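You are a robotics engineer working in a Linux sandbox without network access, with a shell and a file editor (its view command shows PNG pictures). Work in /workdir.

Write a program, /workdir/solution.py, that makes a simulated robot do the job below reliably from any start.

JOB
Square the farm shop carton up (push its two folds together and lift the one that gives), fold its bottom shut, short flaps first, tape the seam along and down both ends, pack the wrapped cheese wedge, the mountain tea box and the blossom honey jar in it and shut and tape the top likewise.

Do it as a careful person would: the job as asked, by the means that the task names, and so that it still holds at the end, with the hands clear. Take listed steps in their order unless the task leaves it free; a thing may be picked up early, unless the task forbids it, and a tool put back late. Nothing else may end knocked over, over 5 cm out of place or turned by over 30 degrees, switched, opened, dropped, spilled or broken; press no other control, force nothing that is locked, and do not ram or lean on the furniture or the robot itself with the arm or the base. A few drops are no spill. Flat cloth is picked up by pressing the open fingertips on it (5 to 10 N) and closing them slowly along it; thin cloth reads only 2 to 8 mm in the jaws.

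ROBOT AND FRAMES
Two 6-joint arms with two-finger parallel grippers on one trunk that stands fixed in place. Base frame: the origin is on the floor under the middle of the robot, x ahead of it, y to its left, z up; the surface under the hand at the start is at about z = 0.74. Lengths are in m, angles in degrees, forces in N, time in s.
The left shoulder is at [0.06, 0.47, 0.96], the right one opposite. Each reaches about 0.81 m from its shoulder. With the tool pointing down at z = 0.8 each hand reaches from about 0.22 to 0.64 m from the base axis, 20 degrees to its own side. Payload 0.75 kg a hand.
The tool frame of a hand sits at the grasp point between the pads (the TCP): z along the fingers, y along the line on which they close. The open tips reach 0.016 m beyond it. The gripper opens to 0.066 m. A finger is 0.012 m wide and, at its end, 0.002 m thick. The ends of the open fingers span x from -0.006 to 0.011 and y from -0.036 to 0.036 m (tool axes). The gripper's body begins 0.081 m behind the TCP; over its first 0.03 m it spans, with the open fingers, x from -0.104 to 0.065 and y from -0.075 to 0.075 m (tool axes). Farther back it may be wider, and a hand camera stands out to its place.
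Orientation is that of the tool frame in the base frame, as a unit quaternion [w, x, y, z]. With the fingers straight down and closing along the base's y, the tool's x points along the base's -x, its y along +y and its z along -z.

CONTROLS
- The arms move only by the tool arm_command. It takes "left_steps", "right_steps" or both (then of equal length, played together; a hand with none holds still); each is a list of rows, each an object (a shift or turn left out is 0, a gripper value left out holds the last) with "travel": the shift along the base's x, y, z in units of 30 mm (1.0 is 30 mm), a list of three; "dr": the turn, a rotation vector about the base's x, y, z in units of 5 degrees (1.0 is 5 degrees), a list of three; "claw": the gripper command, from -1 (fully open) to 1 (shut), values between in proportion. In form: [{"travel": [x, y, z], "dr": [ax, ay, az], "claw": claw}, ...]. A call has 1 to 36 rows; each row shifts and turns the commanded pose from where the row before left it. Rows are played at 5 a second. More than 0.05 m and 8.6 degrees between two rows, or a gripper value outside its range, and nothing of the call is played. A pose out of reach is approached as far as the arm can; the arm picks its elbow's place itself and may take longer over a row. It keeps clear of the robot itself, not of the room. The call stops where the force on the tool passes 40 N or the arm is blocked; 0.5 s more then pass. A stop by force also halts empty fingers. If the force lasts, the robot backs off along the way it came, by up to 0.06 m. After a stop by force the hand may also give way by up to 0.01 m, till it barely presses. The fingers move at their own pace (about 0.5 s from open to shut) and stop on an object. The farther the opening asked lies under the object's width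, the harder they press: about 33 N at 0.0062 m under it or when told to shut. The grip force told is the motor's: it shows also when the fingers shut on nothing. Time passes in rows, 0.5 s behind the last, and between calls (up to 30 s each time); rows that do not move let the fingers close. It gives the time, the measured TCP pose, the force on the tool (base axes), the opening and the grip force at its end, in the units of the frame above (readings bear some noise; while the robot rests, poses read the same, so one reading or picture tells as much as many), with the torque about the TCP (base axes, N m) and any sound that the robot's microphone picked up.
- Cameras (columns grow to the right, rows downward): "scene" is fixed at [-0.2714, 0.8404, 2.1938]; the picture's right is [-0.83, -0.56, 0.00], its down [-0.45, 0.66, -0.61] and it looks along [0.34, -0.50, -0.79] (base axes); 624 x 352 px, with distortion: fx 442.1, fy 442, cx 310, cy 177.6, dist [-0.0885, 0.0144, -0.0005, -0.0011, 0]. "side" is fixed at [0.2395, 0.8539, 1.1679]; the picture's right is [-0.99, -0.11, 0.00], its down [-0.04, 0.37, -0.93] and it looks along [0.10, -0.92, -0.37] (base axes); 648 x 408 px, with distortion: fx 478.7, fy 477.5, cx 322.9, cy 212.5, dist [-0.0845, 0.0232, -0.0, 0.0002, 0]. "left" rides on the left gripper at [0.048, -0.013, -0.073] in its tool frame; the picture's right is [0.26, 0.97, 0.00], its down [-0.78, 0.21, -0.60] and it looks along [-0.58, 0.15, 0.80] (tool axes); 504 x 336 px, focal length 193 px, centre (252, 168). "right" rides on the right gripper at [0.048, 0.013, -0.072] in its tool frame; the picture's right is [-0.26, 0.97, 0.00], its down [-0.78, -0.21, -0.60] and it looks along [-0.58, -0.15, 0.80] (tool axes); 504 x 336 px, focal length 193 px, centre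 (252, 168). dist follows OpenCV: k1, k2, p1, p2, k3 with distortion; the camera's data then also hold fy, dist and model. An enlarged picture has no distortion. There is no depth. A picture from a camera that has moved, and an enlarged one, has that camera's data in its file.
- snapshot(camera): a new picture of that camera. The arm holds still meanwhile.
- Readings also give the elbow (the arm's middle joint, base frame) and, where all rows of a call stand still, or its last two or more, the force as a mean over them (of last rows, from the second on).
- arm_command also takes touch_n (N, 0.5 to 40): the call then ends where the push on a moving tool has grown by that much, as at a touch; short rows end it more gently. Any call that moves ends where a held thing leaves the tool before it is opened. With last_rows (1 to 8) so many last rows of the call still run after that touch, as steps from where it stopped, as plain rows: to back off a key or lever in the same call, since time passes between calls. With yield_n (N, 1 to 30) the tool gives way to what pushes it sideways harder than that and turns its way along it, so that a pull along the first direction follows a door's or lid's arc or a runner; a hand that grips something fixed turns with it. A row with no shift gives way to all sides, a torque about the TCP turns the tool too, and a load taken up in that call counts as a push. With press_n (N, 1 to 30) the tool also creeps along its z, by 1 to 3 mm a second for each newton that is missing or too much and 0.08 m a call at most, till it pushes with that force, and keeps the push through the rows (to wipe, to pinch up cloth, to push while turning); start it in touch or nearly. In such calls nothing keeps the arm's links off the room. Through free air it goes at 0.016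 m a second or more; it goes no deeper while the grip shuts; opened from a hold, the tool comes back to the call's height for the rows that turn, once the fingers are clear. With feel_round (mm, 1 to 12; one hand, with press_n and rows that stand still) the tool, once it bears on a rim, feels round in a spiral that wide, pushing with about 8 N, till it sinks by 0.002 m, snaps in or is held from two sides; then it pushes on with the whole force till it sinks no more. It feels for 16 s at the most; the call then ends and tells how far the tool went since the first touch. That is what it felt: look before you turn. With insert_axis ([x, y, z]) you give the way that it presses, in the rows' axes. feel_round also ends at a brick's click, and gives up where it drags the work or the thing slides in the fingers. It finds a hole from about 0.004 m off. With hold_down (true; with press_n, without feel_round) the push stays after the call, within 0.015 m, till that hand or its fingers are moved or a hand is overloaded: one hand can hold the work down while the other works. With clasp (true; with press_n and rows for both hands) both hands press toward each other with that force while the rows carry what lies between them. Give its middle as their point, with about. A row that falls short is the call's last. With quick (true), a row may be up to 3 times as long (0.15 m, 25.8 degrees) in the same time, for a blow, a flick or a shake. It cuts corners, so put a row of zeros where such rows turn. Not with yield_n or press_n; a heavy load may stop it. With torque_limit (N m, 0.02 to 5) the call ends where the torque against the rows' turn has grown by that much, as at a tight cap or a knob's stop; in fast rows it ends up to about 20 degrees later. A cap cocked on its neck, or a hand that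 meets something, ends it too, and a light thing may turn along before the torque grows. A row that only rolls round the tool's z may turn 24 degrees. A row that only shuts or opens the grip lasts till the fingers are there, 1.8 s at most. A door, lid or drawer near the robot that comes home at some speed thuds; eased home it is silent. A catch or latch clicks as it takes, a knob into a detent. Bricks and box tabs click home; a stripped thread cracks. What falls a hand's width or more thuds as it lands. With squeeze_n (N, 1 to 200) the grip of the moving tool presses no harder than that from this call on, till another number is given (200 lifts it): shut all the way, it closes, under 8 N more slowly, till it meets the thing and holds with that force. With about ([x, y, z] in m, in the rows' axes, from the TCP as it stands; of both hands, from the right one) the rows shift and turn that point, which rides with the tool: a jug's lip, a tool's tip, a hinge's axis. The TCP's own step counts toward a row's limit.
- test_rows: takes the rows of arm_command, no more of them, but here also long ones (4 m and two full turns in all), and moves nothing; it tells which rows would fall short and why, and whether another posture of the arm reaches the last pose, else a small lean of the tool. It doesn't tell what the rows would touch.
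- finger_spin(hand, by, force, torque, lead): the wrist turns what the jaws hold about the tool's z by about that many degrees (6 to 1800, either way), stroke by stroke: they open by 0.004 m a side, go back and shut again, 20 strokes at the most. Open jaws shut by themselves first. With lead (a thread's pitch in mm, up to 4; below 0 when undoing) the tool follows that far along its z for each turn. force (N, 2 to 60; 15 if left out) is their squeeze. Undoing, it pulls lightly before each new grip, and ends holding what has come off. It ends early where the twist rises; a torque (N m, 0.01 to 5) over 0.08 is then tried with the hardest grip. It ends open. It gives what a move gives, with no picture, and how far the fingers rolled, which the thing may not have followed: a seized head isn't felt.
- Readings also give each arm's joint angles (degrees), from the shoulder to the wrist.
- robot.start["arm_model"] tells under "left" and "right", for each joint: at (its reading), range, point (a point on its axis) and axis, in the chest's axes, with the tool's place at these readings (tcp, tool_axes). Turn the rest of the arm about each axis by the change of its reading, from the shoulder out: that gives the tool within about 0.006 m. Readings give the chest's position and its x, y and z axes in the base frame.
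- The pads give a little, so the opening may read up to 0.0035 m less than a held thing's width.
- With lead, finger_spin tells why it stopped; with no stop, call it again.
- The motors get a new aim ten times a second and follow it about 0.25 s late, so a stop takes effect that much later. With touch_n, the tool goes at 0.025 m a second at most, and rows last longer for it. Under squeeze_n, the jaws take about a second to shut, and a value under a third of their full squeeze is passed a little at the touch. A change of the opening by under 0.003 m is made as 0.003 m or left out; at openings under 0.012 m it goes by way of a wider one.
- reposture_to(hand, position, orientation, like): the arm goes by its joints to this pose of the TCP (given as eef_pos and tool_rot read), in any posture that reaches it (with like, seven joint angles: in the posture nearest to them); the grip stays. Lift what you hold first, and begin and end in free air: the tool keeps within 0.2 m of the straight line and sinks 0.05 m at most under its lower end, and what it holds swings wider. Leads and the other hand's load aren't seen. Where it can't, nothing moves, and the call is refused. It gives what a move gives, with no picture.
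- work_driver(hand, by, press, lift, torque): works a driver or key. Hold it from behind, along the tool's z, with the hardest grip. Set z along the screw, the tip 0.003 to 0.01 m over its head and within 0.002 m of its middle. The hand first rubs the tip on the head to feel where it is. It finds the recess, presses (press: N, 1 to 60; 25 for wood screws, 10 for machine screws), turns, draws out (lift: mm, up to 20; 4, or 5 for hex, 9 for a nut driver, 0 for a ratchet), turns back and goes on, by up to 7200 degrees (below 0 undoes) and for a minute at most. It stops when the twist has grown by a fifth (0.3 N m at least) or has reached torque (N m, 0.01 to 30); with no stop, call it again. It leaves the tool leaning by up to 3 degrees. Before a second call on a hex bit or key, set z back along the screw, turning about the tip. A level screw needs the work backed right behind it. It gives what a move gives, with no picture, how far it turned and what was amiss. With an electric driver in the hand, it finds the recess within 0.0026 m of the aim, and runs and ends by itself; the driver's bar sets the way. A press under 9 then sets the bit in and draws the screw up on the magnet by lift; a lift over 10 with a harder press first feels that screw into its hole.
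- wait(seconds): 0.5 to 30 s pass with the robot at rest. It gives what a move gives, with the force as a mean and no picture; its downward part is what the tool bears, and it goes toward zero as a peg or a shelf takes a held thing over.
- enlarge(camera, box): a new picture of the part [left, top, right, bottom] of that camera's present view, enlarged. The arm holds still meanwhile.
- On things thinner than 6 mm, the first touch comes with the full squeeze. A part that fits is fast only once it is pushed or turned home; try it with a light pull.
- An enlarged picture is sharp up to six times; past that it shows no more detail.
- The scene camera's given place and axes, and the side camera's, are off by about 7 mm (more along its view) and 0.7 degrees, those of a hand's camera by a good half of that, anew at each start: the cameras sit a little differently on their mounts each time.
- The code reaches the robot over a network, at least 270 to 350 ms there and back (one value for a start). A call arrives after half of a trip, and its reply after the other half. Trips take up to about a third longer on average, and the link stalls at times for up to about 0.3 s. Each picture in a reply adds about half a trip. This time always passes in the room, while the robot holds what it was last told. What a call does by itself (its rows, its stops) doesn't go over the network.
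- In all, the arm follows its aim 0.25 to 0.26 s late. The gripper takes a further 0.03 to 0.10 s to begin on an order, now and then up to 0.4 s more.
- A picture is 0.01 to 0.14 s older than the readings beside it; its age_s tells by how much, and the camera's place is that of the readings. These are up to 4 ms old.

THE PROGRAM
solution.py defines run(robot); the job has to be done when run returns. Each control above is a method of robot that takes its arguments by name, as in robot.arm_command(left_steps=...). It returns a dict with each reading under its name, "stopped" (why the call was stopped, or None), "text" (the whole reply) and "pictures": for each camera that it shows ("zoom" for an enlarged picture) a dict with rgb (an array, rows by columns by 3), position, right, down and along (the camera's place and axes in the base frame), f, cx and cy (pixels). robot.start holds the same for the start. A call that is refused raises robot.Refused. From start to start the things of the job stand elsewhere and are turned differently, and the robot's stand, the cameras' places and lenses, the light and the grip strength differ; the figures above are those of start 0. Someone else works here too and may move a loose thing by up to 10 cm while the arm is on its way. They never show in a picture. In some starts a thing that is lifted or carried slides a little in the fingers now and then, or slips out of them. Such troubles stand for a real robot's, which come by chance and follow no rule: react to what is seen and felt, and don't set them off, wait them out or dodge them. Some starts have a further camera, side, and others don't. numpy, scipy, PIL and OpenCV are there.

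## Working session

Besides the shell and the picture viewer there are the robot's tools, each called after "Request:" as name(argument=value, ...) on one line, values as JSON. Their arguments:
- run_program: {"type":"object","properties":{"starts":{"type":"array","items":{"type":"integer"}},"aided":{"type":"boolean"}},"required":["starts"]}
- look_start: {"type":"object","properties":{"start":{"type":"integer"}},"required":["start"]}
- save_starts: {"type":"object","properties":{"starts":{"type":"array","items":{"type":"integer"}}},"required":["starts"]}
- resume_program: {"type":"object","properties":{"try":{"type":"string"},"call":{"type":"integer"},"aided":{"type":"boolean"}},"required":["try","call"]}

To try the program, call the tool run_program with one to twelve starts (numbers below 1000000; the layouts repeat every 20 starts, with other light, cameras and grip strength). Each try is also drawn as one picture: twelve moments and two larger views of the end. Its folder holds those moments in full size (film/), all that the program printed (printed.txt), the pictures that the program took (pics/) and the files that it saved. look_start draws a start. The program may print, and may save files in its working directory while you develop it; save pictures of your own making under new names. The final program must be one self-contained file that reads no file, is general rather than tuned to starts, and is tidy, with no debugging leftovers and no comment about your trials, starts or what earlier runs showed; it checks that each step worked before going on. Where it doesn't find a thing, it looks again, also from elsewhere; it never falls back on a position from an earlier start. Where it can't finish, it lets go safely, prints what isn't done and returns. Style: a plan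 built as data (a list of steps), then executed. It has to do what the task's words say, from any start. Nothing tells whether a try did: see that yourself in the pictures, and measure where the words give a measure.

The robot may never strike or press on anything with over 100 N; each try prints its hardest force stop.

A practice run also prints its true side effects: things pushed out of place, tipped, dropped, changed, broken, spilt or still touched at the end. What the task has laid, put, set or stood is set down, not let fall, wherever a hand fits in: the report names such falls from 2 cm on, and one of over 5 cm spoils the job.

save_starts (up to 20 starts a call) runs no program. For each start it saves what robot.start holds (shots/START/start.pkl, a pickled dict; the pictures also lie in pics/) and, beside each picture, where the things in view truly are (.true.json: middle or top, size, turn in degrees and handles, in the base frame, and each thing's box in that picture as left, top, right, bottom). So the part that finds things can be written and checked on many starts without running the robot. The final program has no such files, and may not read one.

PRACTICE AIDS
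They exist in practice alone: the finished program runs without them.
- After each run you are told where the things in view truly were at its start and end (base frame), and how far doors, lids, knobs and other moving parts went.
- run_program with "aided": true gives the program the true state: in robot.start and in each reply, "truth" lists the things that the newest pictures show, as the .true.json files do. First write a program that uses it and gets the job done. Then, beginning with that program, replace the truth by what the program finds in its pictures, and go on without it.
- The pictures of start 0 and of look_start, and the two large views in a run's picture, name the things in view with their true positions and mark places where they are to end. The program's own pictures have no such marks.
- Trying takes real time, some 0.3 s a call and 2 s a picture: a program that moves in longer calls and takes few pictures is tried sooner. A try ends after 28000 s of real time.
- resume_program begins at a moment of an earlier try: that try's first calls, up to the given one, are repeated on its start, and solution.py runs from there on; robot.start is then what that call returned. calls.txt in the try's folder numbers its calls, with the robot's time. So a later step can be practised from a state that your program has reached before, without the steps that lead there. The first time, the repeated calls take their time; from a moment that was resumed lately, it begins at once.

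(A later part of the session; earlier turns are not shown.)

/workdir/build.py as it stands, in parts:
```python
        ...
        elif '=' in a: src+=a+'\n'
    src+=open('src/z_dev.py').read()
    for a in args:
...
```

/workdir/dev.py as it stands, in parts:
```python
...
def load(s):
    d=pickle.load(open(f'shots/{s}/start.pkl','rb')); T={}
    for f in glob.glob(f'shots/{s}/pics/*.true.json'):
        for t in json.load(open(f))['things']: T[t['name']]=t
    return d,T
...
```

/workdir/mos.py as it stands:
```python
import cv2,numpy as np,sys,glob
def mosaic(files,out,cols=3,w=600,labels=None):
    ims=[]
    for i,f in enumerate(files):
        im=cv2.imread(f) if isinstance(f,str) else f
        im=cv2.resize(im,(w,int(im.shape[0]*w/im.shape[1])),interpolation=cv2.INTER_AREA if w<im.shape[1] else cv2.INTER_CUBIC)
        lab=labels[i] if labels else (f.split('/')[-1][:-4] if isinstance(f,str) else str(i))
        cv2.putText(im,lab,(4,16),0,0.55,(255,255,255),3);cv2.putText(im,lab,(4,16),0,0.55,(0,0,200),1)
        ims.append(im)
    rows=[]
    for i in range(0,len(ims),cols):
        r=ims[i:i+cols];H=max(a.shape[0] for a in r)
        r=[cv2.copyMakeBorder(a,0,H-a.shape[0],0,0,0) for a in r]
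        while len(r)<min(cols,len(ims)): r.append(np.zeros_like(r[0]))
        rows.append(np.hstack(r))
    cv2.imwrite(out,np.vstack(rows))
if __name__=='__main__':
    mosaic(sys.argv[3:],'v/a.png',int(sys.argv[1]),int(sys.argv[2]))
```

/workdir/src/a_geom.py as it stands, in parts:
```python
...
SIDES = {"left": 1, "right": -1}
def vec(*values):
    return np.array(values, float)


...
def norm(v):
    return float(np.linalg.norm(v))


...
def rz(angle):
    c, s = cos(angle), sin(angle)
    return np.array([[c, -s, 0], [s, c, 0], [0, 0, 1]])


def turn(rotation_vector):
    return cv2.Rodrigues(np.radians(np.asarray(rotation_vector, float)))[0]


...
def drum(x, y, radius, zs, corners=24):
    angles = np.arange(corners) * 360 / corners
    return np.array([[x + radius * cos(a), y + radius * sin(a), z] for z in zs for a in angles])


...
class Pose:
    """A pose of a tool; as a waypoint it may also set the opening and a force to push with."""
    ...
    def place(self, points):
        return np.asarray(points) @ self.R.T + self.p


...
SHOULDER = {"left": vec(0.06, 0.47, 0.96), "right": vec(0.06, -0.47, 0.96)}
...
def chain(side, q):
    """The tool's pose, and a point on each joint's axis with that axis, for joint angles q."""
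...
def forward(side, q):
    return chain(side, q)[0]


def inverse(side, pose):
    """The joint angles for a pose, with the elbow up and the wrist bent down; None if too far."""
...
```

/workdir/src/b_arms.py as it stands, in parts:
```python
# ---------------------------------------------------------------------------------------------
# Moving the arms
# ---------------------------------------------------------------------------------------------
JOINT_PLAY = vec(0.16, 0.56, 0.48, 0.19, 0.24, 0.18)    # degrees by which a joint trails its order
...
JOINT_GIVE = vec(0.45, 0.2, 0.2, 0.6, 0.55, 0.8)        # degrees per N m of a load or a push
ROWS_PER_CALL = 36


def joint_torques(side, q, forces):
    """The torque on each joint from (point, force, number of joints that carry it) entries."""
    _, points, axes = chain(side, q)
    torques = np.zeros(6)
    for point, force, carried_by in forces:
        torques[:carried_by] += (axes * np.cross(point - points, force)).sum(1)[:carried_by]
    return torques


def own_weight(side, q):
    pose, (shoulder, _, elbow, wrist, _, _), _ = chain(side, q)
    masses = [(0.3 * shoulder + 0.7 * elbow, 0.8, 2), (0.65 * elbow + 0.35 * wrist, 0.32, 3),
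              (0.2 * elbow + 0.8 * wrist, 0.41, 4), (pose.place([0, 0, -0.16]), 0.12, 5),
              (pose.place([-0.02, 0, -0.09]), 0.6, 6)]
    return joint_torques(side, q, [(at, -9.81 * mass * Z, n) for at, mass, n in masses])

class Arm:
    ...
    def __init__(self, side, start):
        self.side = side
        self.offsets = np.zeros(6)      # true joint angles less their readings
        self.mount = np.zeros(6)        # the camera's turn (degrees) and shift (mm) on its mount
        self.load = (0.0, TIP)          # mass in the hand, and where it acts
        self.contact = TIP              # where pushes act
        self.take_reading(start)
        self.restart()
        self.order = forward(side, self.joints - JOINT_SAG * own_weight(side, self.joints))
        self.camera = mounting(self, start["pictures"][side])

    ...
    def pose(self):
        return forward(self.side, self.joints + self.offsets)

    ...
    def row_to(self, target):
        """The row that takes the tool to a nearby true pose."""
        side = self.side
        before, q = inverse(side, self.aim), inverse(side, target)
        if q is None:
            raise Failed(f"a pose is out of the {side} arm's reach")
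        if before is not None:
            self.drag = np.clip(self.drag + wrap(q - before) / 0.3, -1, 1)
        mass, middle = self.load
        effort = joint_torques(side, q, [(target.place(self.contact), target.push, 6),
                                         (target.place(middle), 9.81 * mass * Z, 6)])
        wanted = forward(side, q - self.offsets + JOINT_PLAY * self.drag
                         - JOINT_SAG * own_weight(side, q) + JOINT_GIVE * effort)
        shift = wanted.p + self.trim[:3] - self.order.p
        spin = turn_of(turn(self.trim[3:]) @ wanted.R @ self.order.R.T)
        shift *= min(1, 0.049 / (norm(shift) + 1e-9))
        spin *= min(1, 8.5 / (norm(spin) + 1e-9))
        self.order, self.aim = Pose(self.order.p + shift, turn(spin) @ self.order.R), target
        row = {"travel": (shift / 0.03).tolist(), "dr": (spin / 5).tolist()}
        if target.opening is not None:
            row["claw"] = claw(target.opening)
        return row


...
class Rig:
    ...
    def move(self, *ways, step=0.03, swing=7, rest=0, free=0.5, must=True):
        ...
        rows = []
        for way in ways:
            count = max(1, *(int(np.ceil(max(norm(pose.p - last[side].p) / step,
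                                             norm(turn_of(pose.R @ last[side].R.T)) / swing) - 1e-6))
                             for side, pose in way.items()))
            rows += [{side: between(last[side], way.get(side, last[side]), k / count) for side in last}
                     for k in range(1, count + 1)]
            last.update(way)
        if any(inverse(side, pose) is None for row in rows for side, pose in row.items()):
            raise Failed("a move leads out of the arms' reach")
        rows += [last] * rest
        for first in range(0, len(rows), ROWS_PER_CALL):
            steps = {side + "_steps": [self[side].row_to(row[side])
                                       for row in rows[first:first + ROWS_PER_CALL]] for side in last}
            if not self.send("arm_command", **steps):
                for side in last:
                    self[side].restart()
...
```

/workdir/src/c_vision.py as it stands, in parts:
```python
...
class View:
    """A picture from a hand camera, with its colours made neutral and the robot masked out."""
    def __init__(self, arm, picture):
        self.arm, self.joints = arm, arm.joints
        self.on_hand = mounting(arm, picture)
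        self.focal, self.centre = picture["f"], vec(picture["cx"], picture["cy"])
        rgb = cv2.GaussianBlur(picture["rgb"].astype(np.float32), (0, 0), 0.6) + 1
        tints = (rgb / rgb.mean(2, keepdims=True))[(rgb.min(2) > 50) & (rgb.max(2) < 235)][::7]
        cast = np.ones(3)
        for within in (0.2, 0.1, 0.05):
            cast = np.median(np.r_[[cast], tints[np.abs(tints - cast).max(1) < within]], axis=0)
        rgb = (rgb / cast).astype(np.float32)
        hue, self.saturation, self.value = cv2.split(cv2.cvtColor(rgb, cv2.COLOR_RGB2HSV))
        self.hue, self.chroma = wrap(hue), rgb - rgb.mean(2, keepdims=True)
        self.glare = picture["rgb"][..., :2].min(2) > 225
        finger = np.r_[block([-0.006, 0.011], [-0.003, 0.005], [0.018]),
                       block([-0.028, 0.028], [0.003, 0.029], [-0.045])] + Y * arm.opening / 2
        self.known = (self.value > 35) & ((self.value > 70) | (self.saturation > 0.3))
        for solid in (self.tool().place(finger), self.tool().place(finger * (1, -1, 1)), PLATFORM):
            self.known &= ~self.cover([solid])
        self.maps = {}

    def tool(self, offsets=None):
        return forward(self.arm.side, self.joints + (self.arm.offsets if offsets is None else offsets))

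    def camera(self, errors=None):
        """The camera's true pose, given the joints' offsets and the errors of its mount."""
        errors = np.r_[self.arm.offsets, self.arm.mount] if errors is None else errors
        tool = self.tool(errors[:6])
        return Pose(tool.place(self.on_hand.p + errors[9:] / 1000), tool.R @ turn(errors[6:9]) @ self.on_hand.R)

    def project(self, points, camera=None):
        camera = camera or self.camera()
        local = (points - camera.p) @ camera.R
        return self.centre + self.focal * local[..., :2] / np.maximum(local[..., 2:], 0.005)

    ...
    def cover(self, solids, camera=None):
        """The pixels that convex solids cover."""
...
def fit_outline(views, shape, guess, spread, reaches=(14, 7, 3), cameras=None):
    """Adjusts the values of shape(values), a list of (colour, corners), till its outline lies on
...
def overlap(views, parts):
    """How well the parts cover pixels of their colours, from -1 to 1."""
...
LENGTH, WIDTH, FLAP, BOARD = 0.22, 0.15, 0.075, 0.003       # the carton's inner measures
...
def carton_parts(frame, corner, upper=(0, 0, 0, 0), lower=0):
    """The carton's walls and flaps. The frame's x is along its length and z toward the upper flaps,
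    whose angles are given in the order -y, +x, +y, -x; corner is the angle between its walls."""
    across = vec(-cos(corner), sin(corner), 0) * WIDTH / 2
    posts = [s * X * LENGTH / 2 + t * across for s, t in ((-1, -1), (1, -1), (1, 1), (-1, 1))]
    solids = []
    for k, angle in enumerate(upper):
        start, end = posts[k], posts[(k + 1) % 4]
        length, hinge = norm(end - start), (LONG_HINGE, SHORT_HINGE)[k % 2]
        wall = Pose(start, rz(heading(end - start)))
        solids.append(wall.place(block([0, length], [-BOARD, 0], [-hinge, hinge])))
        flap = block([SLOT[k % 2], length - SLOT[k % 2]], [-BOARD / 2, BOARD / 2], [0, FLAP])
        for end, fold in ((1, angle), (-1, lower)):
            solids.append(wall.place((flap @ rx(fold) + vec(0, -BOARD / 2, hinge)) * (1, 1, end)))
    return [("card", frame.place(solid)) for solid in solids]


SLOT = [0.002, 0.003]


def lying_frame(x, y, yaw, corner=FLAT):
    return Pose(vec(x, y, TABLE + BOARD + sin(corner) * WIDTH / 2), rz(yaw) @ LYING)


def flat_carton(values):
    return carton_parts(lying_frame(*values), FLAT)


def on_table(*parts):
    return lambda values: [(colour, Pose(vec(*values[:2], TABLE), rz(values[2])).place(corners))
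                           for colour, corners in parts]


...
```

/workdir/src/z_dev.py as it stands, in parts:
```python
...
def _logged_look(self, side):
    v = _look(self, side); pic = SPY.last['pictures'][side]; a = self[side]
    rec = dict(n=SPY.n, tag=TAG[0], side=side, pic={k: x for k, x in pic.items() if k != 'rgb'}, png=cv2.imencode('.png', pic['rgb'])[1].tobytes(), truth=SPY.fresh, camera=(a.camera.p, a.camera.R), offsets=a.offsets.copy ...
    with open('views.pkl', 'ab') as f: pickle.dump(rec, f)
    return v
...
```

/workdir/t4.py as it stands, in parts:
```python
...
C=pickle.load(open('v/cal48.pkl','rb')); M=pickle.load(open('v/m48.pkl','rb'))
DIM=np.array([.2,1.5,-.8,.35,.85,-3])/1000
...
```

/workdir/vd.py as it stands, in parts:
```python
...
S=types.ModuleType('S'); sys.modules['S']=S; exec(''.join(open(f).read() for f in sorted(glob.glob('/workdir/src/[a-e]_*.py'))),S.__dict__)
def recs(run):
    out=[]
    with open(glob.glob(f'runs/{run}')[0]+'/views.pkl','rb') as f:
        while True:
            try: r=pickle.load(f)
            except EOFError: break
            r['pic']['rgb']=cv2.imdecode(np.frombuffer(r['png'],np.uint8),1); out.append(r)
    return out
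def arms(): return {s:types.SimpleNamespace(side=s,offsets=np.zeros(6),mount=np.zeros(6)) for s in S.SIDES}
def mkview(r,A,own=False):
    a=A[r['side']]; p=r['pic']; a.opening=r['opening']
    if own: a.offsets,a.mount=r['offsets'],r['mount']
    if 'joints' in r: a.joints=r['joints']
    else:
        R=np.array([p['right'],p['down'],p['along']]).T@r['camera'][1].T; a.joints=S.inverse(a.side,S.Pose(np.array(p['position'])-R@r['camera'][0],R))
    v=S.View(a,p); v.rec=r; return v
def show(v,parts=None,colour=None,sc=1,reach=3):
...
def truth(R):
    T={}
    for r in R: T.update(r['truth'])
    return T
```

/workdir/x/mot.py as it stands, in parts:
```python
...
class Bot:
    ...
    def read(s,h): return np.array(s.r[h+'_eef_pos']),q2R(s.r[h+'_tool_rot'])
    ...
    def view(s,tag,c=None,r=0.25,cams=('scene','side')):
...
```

```bash
cd /workdir; cat > t5.py <<'E'
from t4 import *
EX={'sh':[4]*6,'tilt':[.3]*4,'tcp':[3]*6,'link':[2]*4,'pp':[2]*4+[.01]*2,'q3r':[1]*2}
def job(a):
    s,use,fix=a; g,D=M[s]; pri=[3,.5,.5,3,3,3,.35,.35,.35,3,3,3]; sp=np.r_[([.05,.05,10],[.0003,.0003,.3])[fix],pri,pri,*[EX[k] for k in use]]; x0=np.r_[C[s],np.zeros(len(sp)-27)]; mid=np.r_[g,np.zeros(len(sp)-3)]
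    if fix: x0[:3]=g
    PP=[]
    for d in D:
        P=d['P'].copy(); m=DIM; lg=(d['part']//3)%2==0; ez=np.abs(P[:,2])>.118; fl=d['part']%3>0
        P[:,2]+=np.sign(P[:,2])*ez*np.where(lg,m[0],m[1]); ex_=(np.abs(P[:,0])>.175)&~ez; P[:,0]+=np.sign(P[:,0])*ex_*np.where(fl,np.where(lg,m[2],m[3]),m[4]); P[:,1]*=1+m[5]*100; PP.append(P)
    def res(x):
        ex={k:np.zeros(len(v)) for k,v in EX.items()};i=27
        for k in use: ex[k]=x[i:i+len(EX[k])]; i+=len(EX[k])
        F=S.lying_frame(*x[:3]); out=[]
        for d,P in zip(D,PP):
            L=d['side']=='left'; k=0 if L else 1; e=x[3:15] if L else x[15:27]; t,pts,ax=S.chain(d['side'],d['q']+e[:6]); sh=S.SHOULDER[d['side']]
            cp=t.place(d['on'][0]+e[9:]/1000); cR=t.R@S.turn(e[6:9])@d['on'][1]
            cp=cp+((pts[2]-pts[0])*ex['link'][2*k]+(pts[3]-pts[2])*ex['link'][2*k+1])/300
            B=S.turn([*ex['tilt'][2*k:2*k+2],0]); cp=sh+B@(cp-sh)+ex['sh'][3*k:3*k+3]/1000; cR=B@cR
            X=(F.place(P)-cp)@cR; out.append(((X[:,:2]/X[:,2:]*193*(1+ex['pp'][4+k])+(251.5,167.5)+ex['pp'][2*k:2*k+2]-d['e'])*d['n']).sum(1))
        return np.concatenate(out)
    def f(y): r=res(mid+y*sp); return np.r_[r/(1+r*r)**.35,2*y]
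    x=mid+sp*least_squares(f,(x0-mid)/sp,max_nfev=8).x; r=res(x)
    return np.median(np.abs(r)),(x[:3]-g)*[1000,1000,1],x[27:]
if __name__=='__main__':
  for use,fix in eval(sys.argv[1]):
    o=mp.Pool(2).map(job,[(s,use,fix) for s in range(12)]); print(use,fix,'res %.3f'%np.mean([k[0] for k in o]),'pos sd',np.std([k[1] for k in o],0))
    if len(sys.argv)>2:
        for k in o: print('   %.3f'%k[0],k[1],k[2])
E
OMP_NUM_THREADS=1 python3 t5.py "[(('sh',),True)]" v;OMP_NUM_THREADS=1 python3 t5.py "[(('tilt',),True),(('link',),True),(('sh',),False),(('sh','tilt'),True),(('sh','tilt','link','pp'),True)]"; python3 -c "
import pickle
for s in range(4):
    d=pickle.load(open(f'shots/{s}/start.pkl','rb')); print(d['chest position'],d['chest axes'],d['arm_model']['left'][0] if isinstance(d['arm_model']['left'],list) else str(d['arm_model']['left'])[:200])"
```

```text
('sh',) True res 0.322 pos sd [0.03 0.02 0.19]
   0.335 [-0.03  0.02 -0.03] [ 2.76 -3.8   1.14  3.03  0.32 -0.53]
   0.319 [-0.03 -0.   -0.26] [-2.55 -1.15  2.24  7.76  1.72 -3.86]
   0.359 [ 0.01  0.02 -0.21] [-1.54  1.94 -0.64 -0.24 -5.99  2.65]
   0.349 [-0.02  0.03  0.11] [ 3.52 -2.61  0.51 -0.17 -2.26 -5.39]
   0.289 [ 0.01 -0.01  0.26] [ 1.86  0.96 -0.2  -3.79  0.88  0.63]
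   0.304 [ 0.04  0.02 -0.19] [-2.98 -1.12  1.48 -3.81 -1.68 -3.5 ]
   0.358 [-0.02  0.03  0.2 ] [ 5.99 -5.04 -1.28 -2.15 -0.89 -0.37]
   0.349 [ 0.04 -0.02 -0.37] [-6.76  1.38  2.91  0.49  1.41 -1.  ]
   0.281 [ 0.06 -0.01  0.03] [-2.04 -0.38  1.36 -9.35  2.67 -3.12]
   0.275 [0.01 0.   0.08] [ 0.7  -1.2   0.06 -2.08  1.04 -3.85]
   0.338 [ 0.02  0.04 -0.08] [ 0.04 -1.84  1.32 -4.18 -4.97 -0.53]
   0.303 [ 0.    0.01 -0.2 ] [-1.67 -0.21  1.46  1.41 -0.96 -2.72]
('tilt',) True res 0.348 pos sd [0.4 0.3 0.3]
('link',) True res 0.351 pos sd [0.28 0.16 0.28]
('sh',) False res 0.322 pos sd [3.85 3.11 0.59]
('sh', 'tilt') True res 0.310 pos sd [0.03 0.02 0.18]
('sh', 'tilt', 'link', 'pp') True res 0.307 pos sd [0.02 0.02 0.17]
[0.0, -0.0002, 0.9601] [[1.0, -0.0002, 0.0], [0.0002, 1.0, 0.0], [0.0, 0.0, 1.0]] {'at': [40.79, 7.95, 0.0, 85.73, 0.16, 87.21, 40.58], 'range': [[-175.0, 175.0], [-104.0, 70.0], [0.0, 0.0], [2.0, 178.0], [-175.0, 175.0], [-105.0, 126.0], [-175.0, 175.0]], 'point': [[0.06, 0.47, -0
[-0.0, 0.0, 0.9599] [[1.0, 0.0, 0.0], [0.0, 1.0, 0.0], [0.0, 0.0, 1.0]] {'at': [-14.89, 5.08, 0.0, 105.72, 0.01, 70.89, -14.85], 'range': [[-175.0, 175.0], [-104.0, 70.0], [0.0, 0.0], [2.0, 178.0], [-175.0, 175.0], [-105.0, 126.0], [-175.0, 175.0]], 'point': [[0.06, 0.47,
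[-0.0001, 0.0, 0.96] [[1.0, -0.0002, 0.0], [0.0002, 1.0, 0.0], [0.0, 0.0, 1.0]] {'at': [60.05, 11.92, 0.01, 71.4, 0.0, 97.64, 59.77], 'range': [[-175.0, 175.0], [-104.0, 70.0], [0.0, 0.0], [2.0, 178.0], [-175.0, 175.0], [-105.0, 126.0], [-175.0, 175.0]], 'point': [[0.06, 0.47, -0
[-0.0001, 0.0001, 0.9601] [[1.0, -0.0002, 0.0], [0.0002, 1.0, 0.0], [0.0, 0.0, 1.0]] {'at': [-29.29, 5.02, 0.0, 105.53, 0.0, 71.17, -29.25], 'range': [[-175.0, 175.0], [-104.0, 70.0], [0.0, 0.0], [2.0, 178.0], [-175.0, 175.0], [-105.0, 126.0], [-175.0, 175.0]], 'point': [[0.06, 0.47, 
```

```bash
cd /workdir; sed -i 's/return np.median(np.abs(r)),(x\[:3\]-g)\*\[1000,1000,1\],x\[27:\]/return np.median(np.abs(r)),(x[:3]-g)*[1000,1000,1],x[27:],x/' t5.py; cat > t6.py <<'E'
from t5 import *
def j2(s):
    x=job((s,('sh','tilt'),False))[3]; R=recs('048_start%d'%s); out=[]
    for sd,e in(('left',x[3:15]),('right',x[15:27])):
        V=[r for r in R if r['side']==sd and r['tag']!='start']; im=np.percentile([r['pic']['rgb'].max(2) for r in V],70,axis=0).astype(np.float32)
        big=cv2.resize(im,None,fx=4,fy=4,interpolation=cv2.INTER_CUBIC); m=big<(np.percentile(im[:100],50)+np.percentile(im[250:,:60],50))/2; yy,xx=np.nonzero(m); xx=(xx+.5)/4-.5; yy=(yy+.5)/4-.5
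        cp,cR=V[0]['camera']; row=[]
        for sg in(-1,1):
            k=(sg*(xx-252)>15)&(yy>90); i=np.argmax((-sg*xx-1.2*yy)[k]); u=np.array([xx[k][i],yy[k][i]])
            P=np.array([-.003,sg*.033,.016]); f=lambda e:(lambda X:X[:2]/X[2]*193+(251.5,167.5))((P-cp-e[9:]/1000)@(S.turn(e[6:9])@cR))
            row+=[u-f(0*e),u-f(e)]
        out.append(np.r_[row[0],row[2],row[1],row[3]])
    return out
if __name__=='__main__':
    o=np.array(mp.Pool(2).map(j2,range(12)))
    for k in(0,1): print(o[:,k].round(1)); print('mean',o[:,k].mean(0),'sd',o[:,k].std(0))
E
OMP_NUM_THREADS=1 python3 t6.py
```

```text
[[  4.7 -21.9  11.3 -18.8   4.3 -21.6  10.6 -18.5]
 [ -8.2 -28.2   0.1 -23.1   0.7 -23.    8.6 -18.7]
 [ -1.6 -22.8   5.4 -19.2   0.7 -21.6   8.7 -18. ]
 [  1.4 -26.1  11.2 -21.5   0.8 -20.3  10.3 -16.7]
 [ 17.6 -14.1  21.  -11.2   2.5 -21.   10.2 -16.7]
 [ -3.8 -18.9  12.4 -13.3   1.2 -22.7  11.  -17.9]
 [  9.1 -23.9  11.8 -21.4   3.  -20.   11.3 -16.5]
 [  6.2 -17.7  16.3 -14.1   3.  -22.2   9.6 -19.1]
 [  4.3 -25.8  15.  -41.9   2.5 -22.7  16.4 -38.5]
 [ -4.7 -22.    7.3 -17.4   0.7 -21.   10.6 -16.8]
 [ -2.9 -22.5   9.1 -17.9   2.2 -22.4   8.7 -18.6]
 [  4.7 -17.7   8.5 -14.6   1.2 -21.2   8.5 -16.9]]
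mean [  2.23 -21.8   10.79 -19.52   1.89 -21.65  10.37 -19.41] sd [6.78 3.9  5.15 7.59 1.14 0.94 2.05 5.83]
[[ -8.9 -14.9   6.6 -20.1  -8.8 -17.   -0.2 -20.7]
 [-10.1 -13.  -10.1 -14.1  -9.3 -16.6  -1.9 -19.7]
 [-13.9 -11.8 -15.  -14.   -8.1 -14.4  -3.9 -17.8]
 [-14.2 -15.6  -9.  -19.6  -9.2 -16.9  -2.1 -21.4]
 [-13.3 -15.7  -5.8 -20.3  -6.8 -17.3   0.5 -21.2]
 [ -6.6 -19.   -7.9 -21.5 -10.  -17.   -4.1 -20.6]
 [ -9.5  -8.6   8.  -14.4  -7.9 -17.1  -1.1 -21.6]
 [ -4.3  -4.2  -2.6  -6.6  -8.  -14.7  -2.  -19. ]
 [ -9.3 -14.3  -2.8 -17.8  -7.5 -18.   -2.6 -21.5]
 [ -6.  -19.9   2.6 -25.   -8.5 -17.5  -0.7 -22.2]
 [ -7.6 -20.4  -1.4 -24.5  -8.4 -17.1  -1.2 -20.8]
 [-13.7 -12.6  -9.7 -16.1  -9.3 -17.   -2.5 -21.4]]
mean [ -9.77 -14.18  -3.92 -17.83  -8.48 -16.7   -1.81 -20.66] sd [3.22 4.46 6.74 4.94 0.85 1.03 1.32 1.2 ]
```

```bash
cd /workdir; python3 - <<'E'
s=open('src/b_arms.py').read()
s=s.replace('''ROWS_PER_CALL = 36
''','''ROWS_PER_CALL = 36

# An arm's errors: its joints' offsets, its base's tilt and shift, its camera's turn and shift.
OFFSETS, BASE_TILT, BASE_SHIFT = slice(0, 6), slice(6, 8), slice(8, 11)
CAMERA_TURN, CAMERA_SHIFT = slice(11, 14), slice(14, 17)
ERROR_SPREAD = np.r_[2, 0.5, 0.5, 3, 3, 3, [0.25] * 2, [0.003] * 3, [0.35] * 3, [0.003] * 3]


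def true_pose(side, joints, errors):
    tool, tilt = forward(side, joints + errors[OFFSETS]), turn([*errors[BASE_TILT], 0])
    return Pose(SHOULDER[side] + errors[BASE_SHIFT] + tilt @ (tool.p - SHOULDER[side]), tilt @ tool.R)


def true_joints(side, pose, errors):
    back = turn([*errors[BASE_TILT], 0]).T
    return inverse(side, Pose(SHOULDER[side] + back @ (pose.p - SHOULDER[side] - errors[BASE_SHIFT]),
                              back @ pose.R))
''')
s=s.replace('''        self.offsets = np.zeros(6)      # true joint angles less their readings
        self.mount = np.zeros(6)        # the camera's turn (degrees) and shift (mm) on its mount
''','''        self.errors = np.zeros_like(ERROR_SPREAD)
''')
s=s.replace("return forward(self.side, self.joints + self.offsets)","return true_pose(self.side, self.joints, self.errors)")
s=s.replace("before, q = inverse(side, self.aim), inverse(side, target)","before, q = true_joints(side, self.aim, self.errors), true_joints(side, target, self.errors)")
s=s.replace("q - self.offsets + JOINT_PLAY","q - self.errors[OFFSETS] + JOINT_PLAY")
s=s.replace("if any(inverse(side, pose) is None for row in rows for side, pose in row.items()):","if any(true_joints(side, pose, self[side].errors) is None for row in rows for side, pose in row.items()):")
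open('src/b_arms.py','w').write(s)
s=open('src/c_vision.py').read()
a=s.index('    def tool(self'); b=s.index('    def project(')
s=s[:a]+'''    def camera(self, errors=None):
        """The camera's true pose, by the arm's known errors or by trial ones."""
        errors = self.arm.errors if errors is None else errors
        tool = true_pose(self.arm.side, self.joints, errors)
        return Pose(tool.place(self.on_hand.p + errors[CAMERA_SHIFT]),
                    tool.R @ turn(errors[CAMERA_TURN]) @ self.on_hand.R)

'''+s[b:]
s=s.replace("self.tool().place(finger), self.tool().place(finger * (1, -1, 1))","self.tool.place(finger), self.tool.place(finger * (1, -1, 1))")
s=s.replace("self.arm, self.joints = arm, arm.joints","self.arm, self.joints, self.tool = arm, arm.joints, arm.pose")
s=s.replace('vec(picture["cx"], picture["cy"])','vec(picture["cx"], picture["cy"]) - 0.5')
s=s.replace("[SLOT[k % 2], length - SLOT[k % 2]]","[BOARD, length - BOARD]").replace("SLOT = [0.002, 0.003]\n\n\n","")
s=s.replace('''# ---------------------------------------------------------------------------------------------
# Choosing''','''def calibrate(rig, views, guess):
    """Finds both arms' errors, and the flat carton's place, from views of that carton."""
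    def errors(values, side):
        return values[3:].reshape(2, -1)[list(SIDES).index(side)]

    fit = fit_outline(views, lambda values: flat_carton(values[:3]),
                      np.r_[guess, 0 * ERROR_SPREAD, 0 * ERROR_SPREAD],
                      np.r_[0.05, 0.05, 10, ERROR_SPREAD, ERROR_SPREAD], (40, 25, 15, 8, 4, 3, 3),
                      lambda values: [view.camera(errors(values, view.arm.side)) for view in views])
    for side in SIDES:
        rig[side].errors = errors(fit.values, side)
    return fit


# ---------------------------------------------------------------------------------------------
# Choosing''')
open('src/c_vision.py','w').write(s)
s=open('src/z_dev.py').read()
s=s.replace("offsets=a.offsets.copy(), mount=a.mount.copy()","errors=a.errors.copy(), joints=a.joints")
open('src/z_dev.py','w').write(s)
s=open('vd.py').read()
s=s.replace("offsets=np.zeros(6),mount=np.zeros(6)","errors=np.zeros(17)").replace("a.offsets,a.mount=r['offsets'],r['mount']","a.errors=r['errors']").replace("    v=S.View(a,p)","    a.pose=S.true_pose(a.side,a.joints,a.errors); v=S.View(a,p)")
open('vd.py','w').write(s)
E
cat > t1.py <<'E'
from vd import *
import multiprocessing as mp
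def job(s):
    R=recs('048_start%d'%s); T=truth(R); t=T['farm shop carton']; c=np.array(t['centre'])+S.rz(t['yaw'])@S.X*.075; g=np.r_[c[:2],t['yaw']+90]
    A=arms(); V=[mkview(r,A) for r in R if r['tag']=='cal']; t1=time.time(); f=S.calibrate(A,V,g+[.02,-.02,4])
    return s,f,g,time.time()-t1
if __name__=='__main__':
  out={}
  for s,f,g,b in mp.Pool(2).imap(job,range(12)):
    print(s,'err',(f.values[:3]-g)*[1000,1000,1],'sup %.2f'%f.support,'L',f.values[9:11],f.values[11:14]*1000,'R',f.values[26:28],f.values[28:31]*1000,'t %.1f'%b); out[s]=f.values
  pickle.dump(out,open('v/cal48.pkl','wb'))
E
OMP_NUM_THREADS=1 python3 t1.py
cat > t7.py <<'E'
from vd import *
import matplotlib
E
python3 t7.py 2>&1 | tail -1
```

```text
0 err [-4.28  1.02  0.24] sup 0.94 L [ 0.1  -0.25] [ 0.02 -0.21 -0.93] R [-0.13 -0.21] [0.07 0.14 0.29] t 5.7
1 err [-6.21 -5.2  -1.17] sup 0.93 L [-0.01 -0.03] [-0.17 -1.29 -1.35] R [-0.42 -0.07] [ 0.26  1.24 -2.82] t 5.7
2 err [ 3.47  0.87 -0.29] sup 0.92 L [0.09 0.22] [-0.48  2.13 -2.25] R [-0.02 -0.11] [ 0.54 -2.21  3.2 ] t 6.0
3 err [-0.66  2.18  0.39] sup 0.90 L [0.02 0.09] [ 0.06 -0.73 -1.98] R [-0.07  0.35] [ 0.02  0.65 -1.95] t 6.0
4 err [ 4.52 -0.48  0.51] sup 0.91 L [0.   0.06] [-0.02 -0.93 -2.67] R [-0.05 -0.16] [0.07 0.86 0.67] t 6.1
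5 err [ 4.58 -0.25 -0.44] sup 0.93 L [ 0.12 -0.21] [-0.11 -1.01 -1.51] R [-0.15  0.18] [ 0.16  0.94 -1.69] t 6.1
6 err [-1.71  5.78  0.92] sup 0.92 L [0.22 0.09] [ 0.17 -1.05 -2.29] R [-0.18 -0.16] [-0.09  0.96  1.28] t 5.7
7 err [ 3.9  -5.63 -0.87] sup 0.93 L [ 0.05 -0.2 ] [-0.2  -0.58 -0.74] R [-0.11 -0.09] [0.26 0.53 0.09] t 5.9
8 err [ 8.02 -0.78  0.42] sup 0.93 L [ 0.03 -0.06] [ 0.27 -1.77 -1.37] R [-0.29  0.19] [-0.23  1.7  -1.  ] t 6.0
9 err [ 1.67 -0.7   0.33] sup 0.92 L [ 0.01 -0.09] [ 0.19 -1.44 -1.86] R [-0.23  0.12] [-0.12  1.37 -1.47] t 5.7
10 err [4.46 3.93 0.25] sup 0.93 L [ 0.02 -0.04] [-0.14  0.87 -1.71] R [0.05 0.1 ] [ 0.2  -0.95  0.59] t 5.8
11 err [-0.07 -1.7  -0.39] sup 0.79 L [-0.05 -0.01] [ 0.2  -0.1  -1.37] R [-0.18 -0.03] [-0.13  0.04 -1.72] t 5.7
ModuleNotFoundError: No module named 'matplotlib'
```

```bash
cd /workdir; cat > t7.py <<'E'
from vd import *
import multiprocessing as mp
C=pickle.load(open('v/cal48.pkl','rb'))
def load(s):
    R=recs('048_start%d'%s); T=truth(R); A=arms(); A['left'].errors=C[s][3:20]; A['right'].errors=C[s][20:]
    t=T['farm shop carton']; c=np.array(t['centre'])+S.rz(t['yaw'])@S.X*.075; g=np.r_[c[:2],t['yaw']+90]; d=C[s][2]-g[2]
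    def tv(name): t=T[name]; return np.r_[(S.rz(d)@(np.array(t['centre'])-c))[:2]+C[s][:2],t['yaw']+d]
    return [mkview(r,A) for r in R],T,tv
B=S.block
def cheese(m): return [('yellow',np.r_[B([-m[0]],[-m[2],m[2]],[0.001,m[4]]),B([m[1]],[-m[3],m[3]],[0.001,m[4]])])]
def tea(m): return [('green',B([-m[0],m[0]],[-m[1],m[1]],[0,m[2]]))]
def jar(m): return [('gold',S.drum(0,0,m[0],[m[1],.062]))]
def gun(m): return [('red',B([m[0],m[1]],[m[2],m[3]],[m[4],m[5]])),('tape',S.drum(m[6],m[7],m[8],[m[9],m[10]])),('red',S.drum(m[6],m[7],m[11],[m[12]-.001,m[12]]))]
K={'wrapped cheese wedge':(cheese,[.06,.06,.026,.012,.04]),'mountain tea box':(tea,[.055,.026,.04]),'blossom honey jar':(jar,[.0215,.046]),'red tape gun':(gun,[-.1535,-.027,-.0295,-.0055,.012,.046,.034,.008,.055,.004,.054,.038,.055])}
def job(s):
    V,T,tv=load(s); out={}; ims=[]; st={}
    for name,(f,m) in K.items():
        if name not in T: continue
        g=tv(name); sh=lambda x:S.on_table(*f(x[3:]))(x[:3]); W=[v for v in V if np.linalg.norm(v.camera().p-[*g[:2],.76])<.45 and S.overlap([v],sh(np.r_[g,m]))>.35]
        if not W: continue
        r=S.fit_outline(W,sh,np.r_[g,m],np.r_[.001,.001,1,[.004]*len(m)],(6,3,3)); out[name]=np.r_[(r.values[:3]-g)*[1000,1000,1],r.values[3:]*1000,r.support,len(W)]
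        v=min(W,key=lambda v:np.linalg.norm(v.camera().p-[*g[:2],.76])); u,w=v.project(np.r_[g[:2],.765]).astype(int)*3; h=130 if 'gun' not in name else 300
        ims.append(cv2.copyMakeBorder(show(v,sh(r.values),f(m)[0][0] if s%2 else None,3),h,h,h,h,0)[max(w,0):max(w,0)+2*h,max(u,0):max(u,0)+2*h].copy())
        for v in W:
            for col in {c for c,_ in f(m)}:
                k=cv2.erode(v.cover([p for c,p in sh(r.values) if c==col]).astype(np.uint8),np.ones((5,5)))>0; k&=v.known&(v.saturation>.15)
                st.setdefault(col,[]).append(np.c_[v.hue[k],v.saturation[k],v.value[k]])
    for v in V:
        k=cv2.erode(v.cover([p for c,p in S.flat_carton(C[s][:3])]).astype(np.uint8),np.ones((7,7)))>0; k&=v.known; st.setdefault('card',[]).append(np.c_[v.hue[k],v.saturation[k],v.value[k]])
    return out,ims,{k:np.percentile(np.concatenate(v),[3,50,97],axis=0).T.ravel() for k,v in st.items()}
if __name__=='__main__':
    o=mp.Pool(2).map(job,range(12))
    for name in K:
        a=np.array([k[0][name] for k in o if name in k[0]]); print(name,len(a),'\n  ',np.median(a,0).round(1),'\n  ',a.std(0).round(1))
    for c in('card','yellow','gold','green','red','tape'):
        a=np.array([k[2][c] for k in o if c in k[2]]); print(c,'min',a.min(0),'max',a.max(0))
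    mosaic([i for k in o[:8] for i in k[1] if i.size],'v/a.png',8,235)
E
OMP_NUM_THREADS=1 python3 t7.py
```

```text
multiprocessing.pool.RemoteTraceback: 
"""
Traceback (most recent call last):
  File "/workdir/t7.py", line 30, in job
    return out,ims,{k:np.percentile(np.concatenate(v),[3,50,97],axis=0).T.ravel() for k,v in st.items()}
                      ~~~~~~~~~~~~~^^^^^^^^^^^^^^^^^^^^^^^^^^^^^^^^^^^^
IndexError: index -1 is out of bounds for axis 0 with size 0
"""

The above exception was the direct cause of the following exception:

Traceback (most recent call last):
  File "/workdir/t7.py", line 32, in <module>
    o=mp.Pool(2).map(job,range(12))
IndexError: index -1 is out of bounds for axis 0 with size 0
```

```bash
cd /workdir; sed -i "s/for k,v in st.items()}/for k,v in st.items() if len(np.concatenate(v))}/" t7.py; OMP_NUM_THREADS=1 python3 t7.py 2>&1 | tail -22
```

```text
wrapped cheese wedge 10 
   [-0.  -0.  -0.1 59.4 59.6 26.6 12.  37.   0.9  2.5] 
   [0.5 0.3 0.3 1.2 1.2 0.4 0.5 1.8 0.2 2.5]
mountain tea box 12 
   [ 0.1 -0.1  0.  54.2 25.2 37.9  0.9  6.5] 
   [1.  1.1 0.3 0.4 0.8 0.9 0.1 3.4]
blossom honey jar 12 
   [-0.2 -0.  -0.  20.7 41.3  0.7  7. ] 
   [0.7 0.6 0.  0.8 2.6 0.1 3.6]
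red tape gun 7 
   [   0.2    0.2    0.  -153.4  -27.   -27.2   -6.7   12.    46.    36.7    9.8   53.5    4.4   54.    36.4   54.     0.8    1. ] 
   [0.1 0.1 0.1 0.8 1.  1.5 0.9 0.9 1.6 1.1 1.  0.3 0.7 1.1 0.8 1.2 0.1 0.5]
card min [ 30.78  33.67  35.77   0.36   0.4    0.44 100.16 145.35 164.11] max [ 33.11  34.74  36.84   0.39   0.43   0.47 153.47 192.68 223.78]
yellow min [ 20.75  40.57  46.17   0.16   0.43   0.55 100.38 127.48 216.58] max [ 40.56  48.46  59.28   0.44   0.52   0.6  163.26 243.04 266.91]
gold min [ 33.95  38.62  44.2    0.5    0.67   0.69  87.06 149.17 178.21] max [ 42.38  43.12  49.24   0.59   0.71   0.81 149.77 192.84 250.26]
green min [ 84.42 114.35 126.05   0.16   0.27   0.35  44.49  98.35 160.17] max [105.92 124.67 135.47   0.17   0.34   0.42  78.24 147.03 216.44]
red min [  1.84   3.53   5.87   0.53   0.67   0.75  77.73 130.84 154.94] max [  2.82   4.77   8.11   0.66   0.76   0.81 121.59 191.37 214.23]
tape min [  3.14  26.71  29.87   0.54   0.67   0.7   71.08 124.72 137.81] max [ 26.85  31.34  32.71   0.67   0.78   0.83 122.72 193.07 214.22]
```

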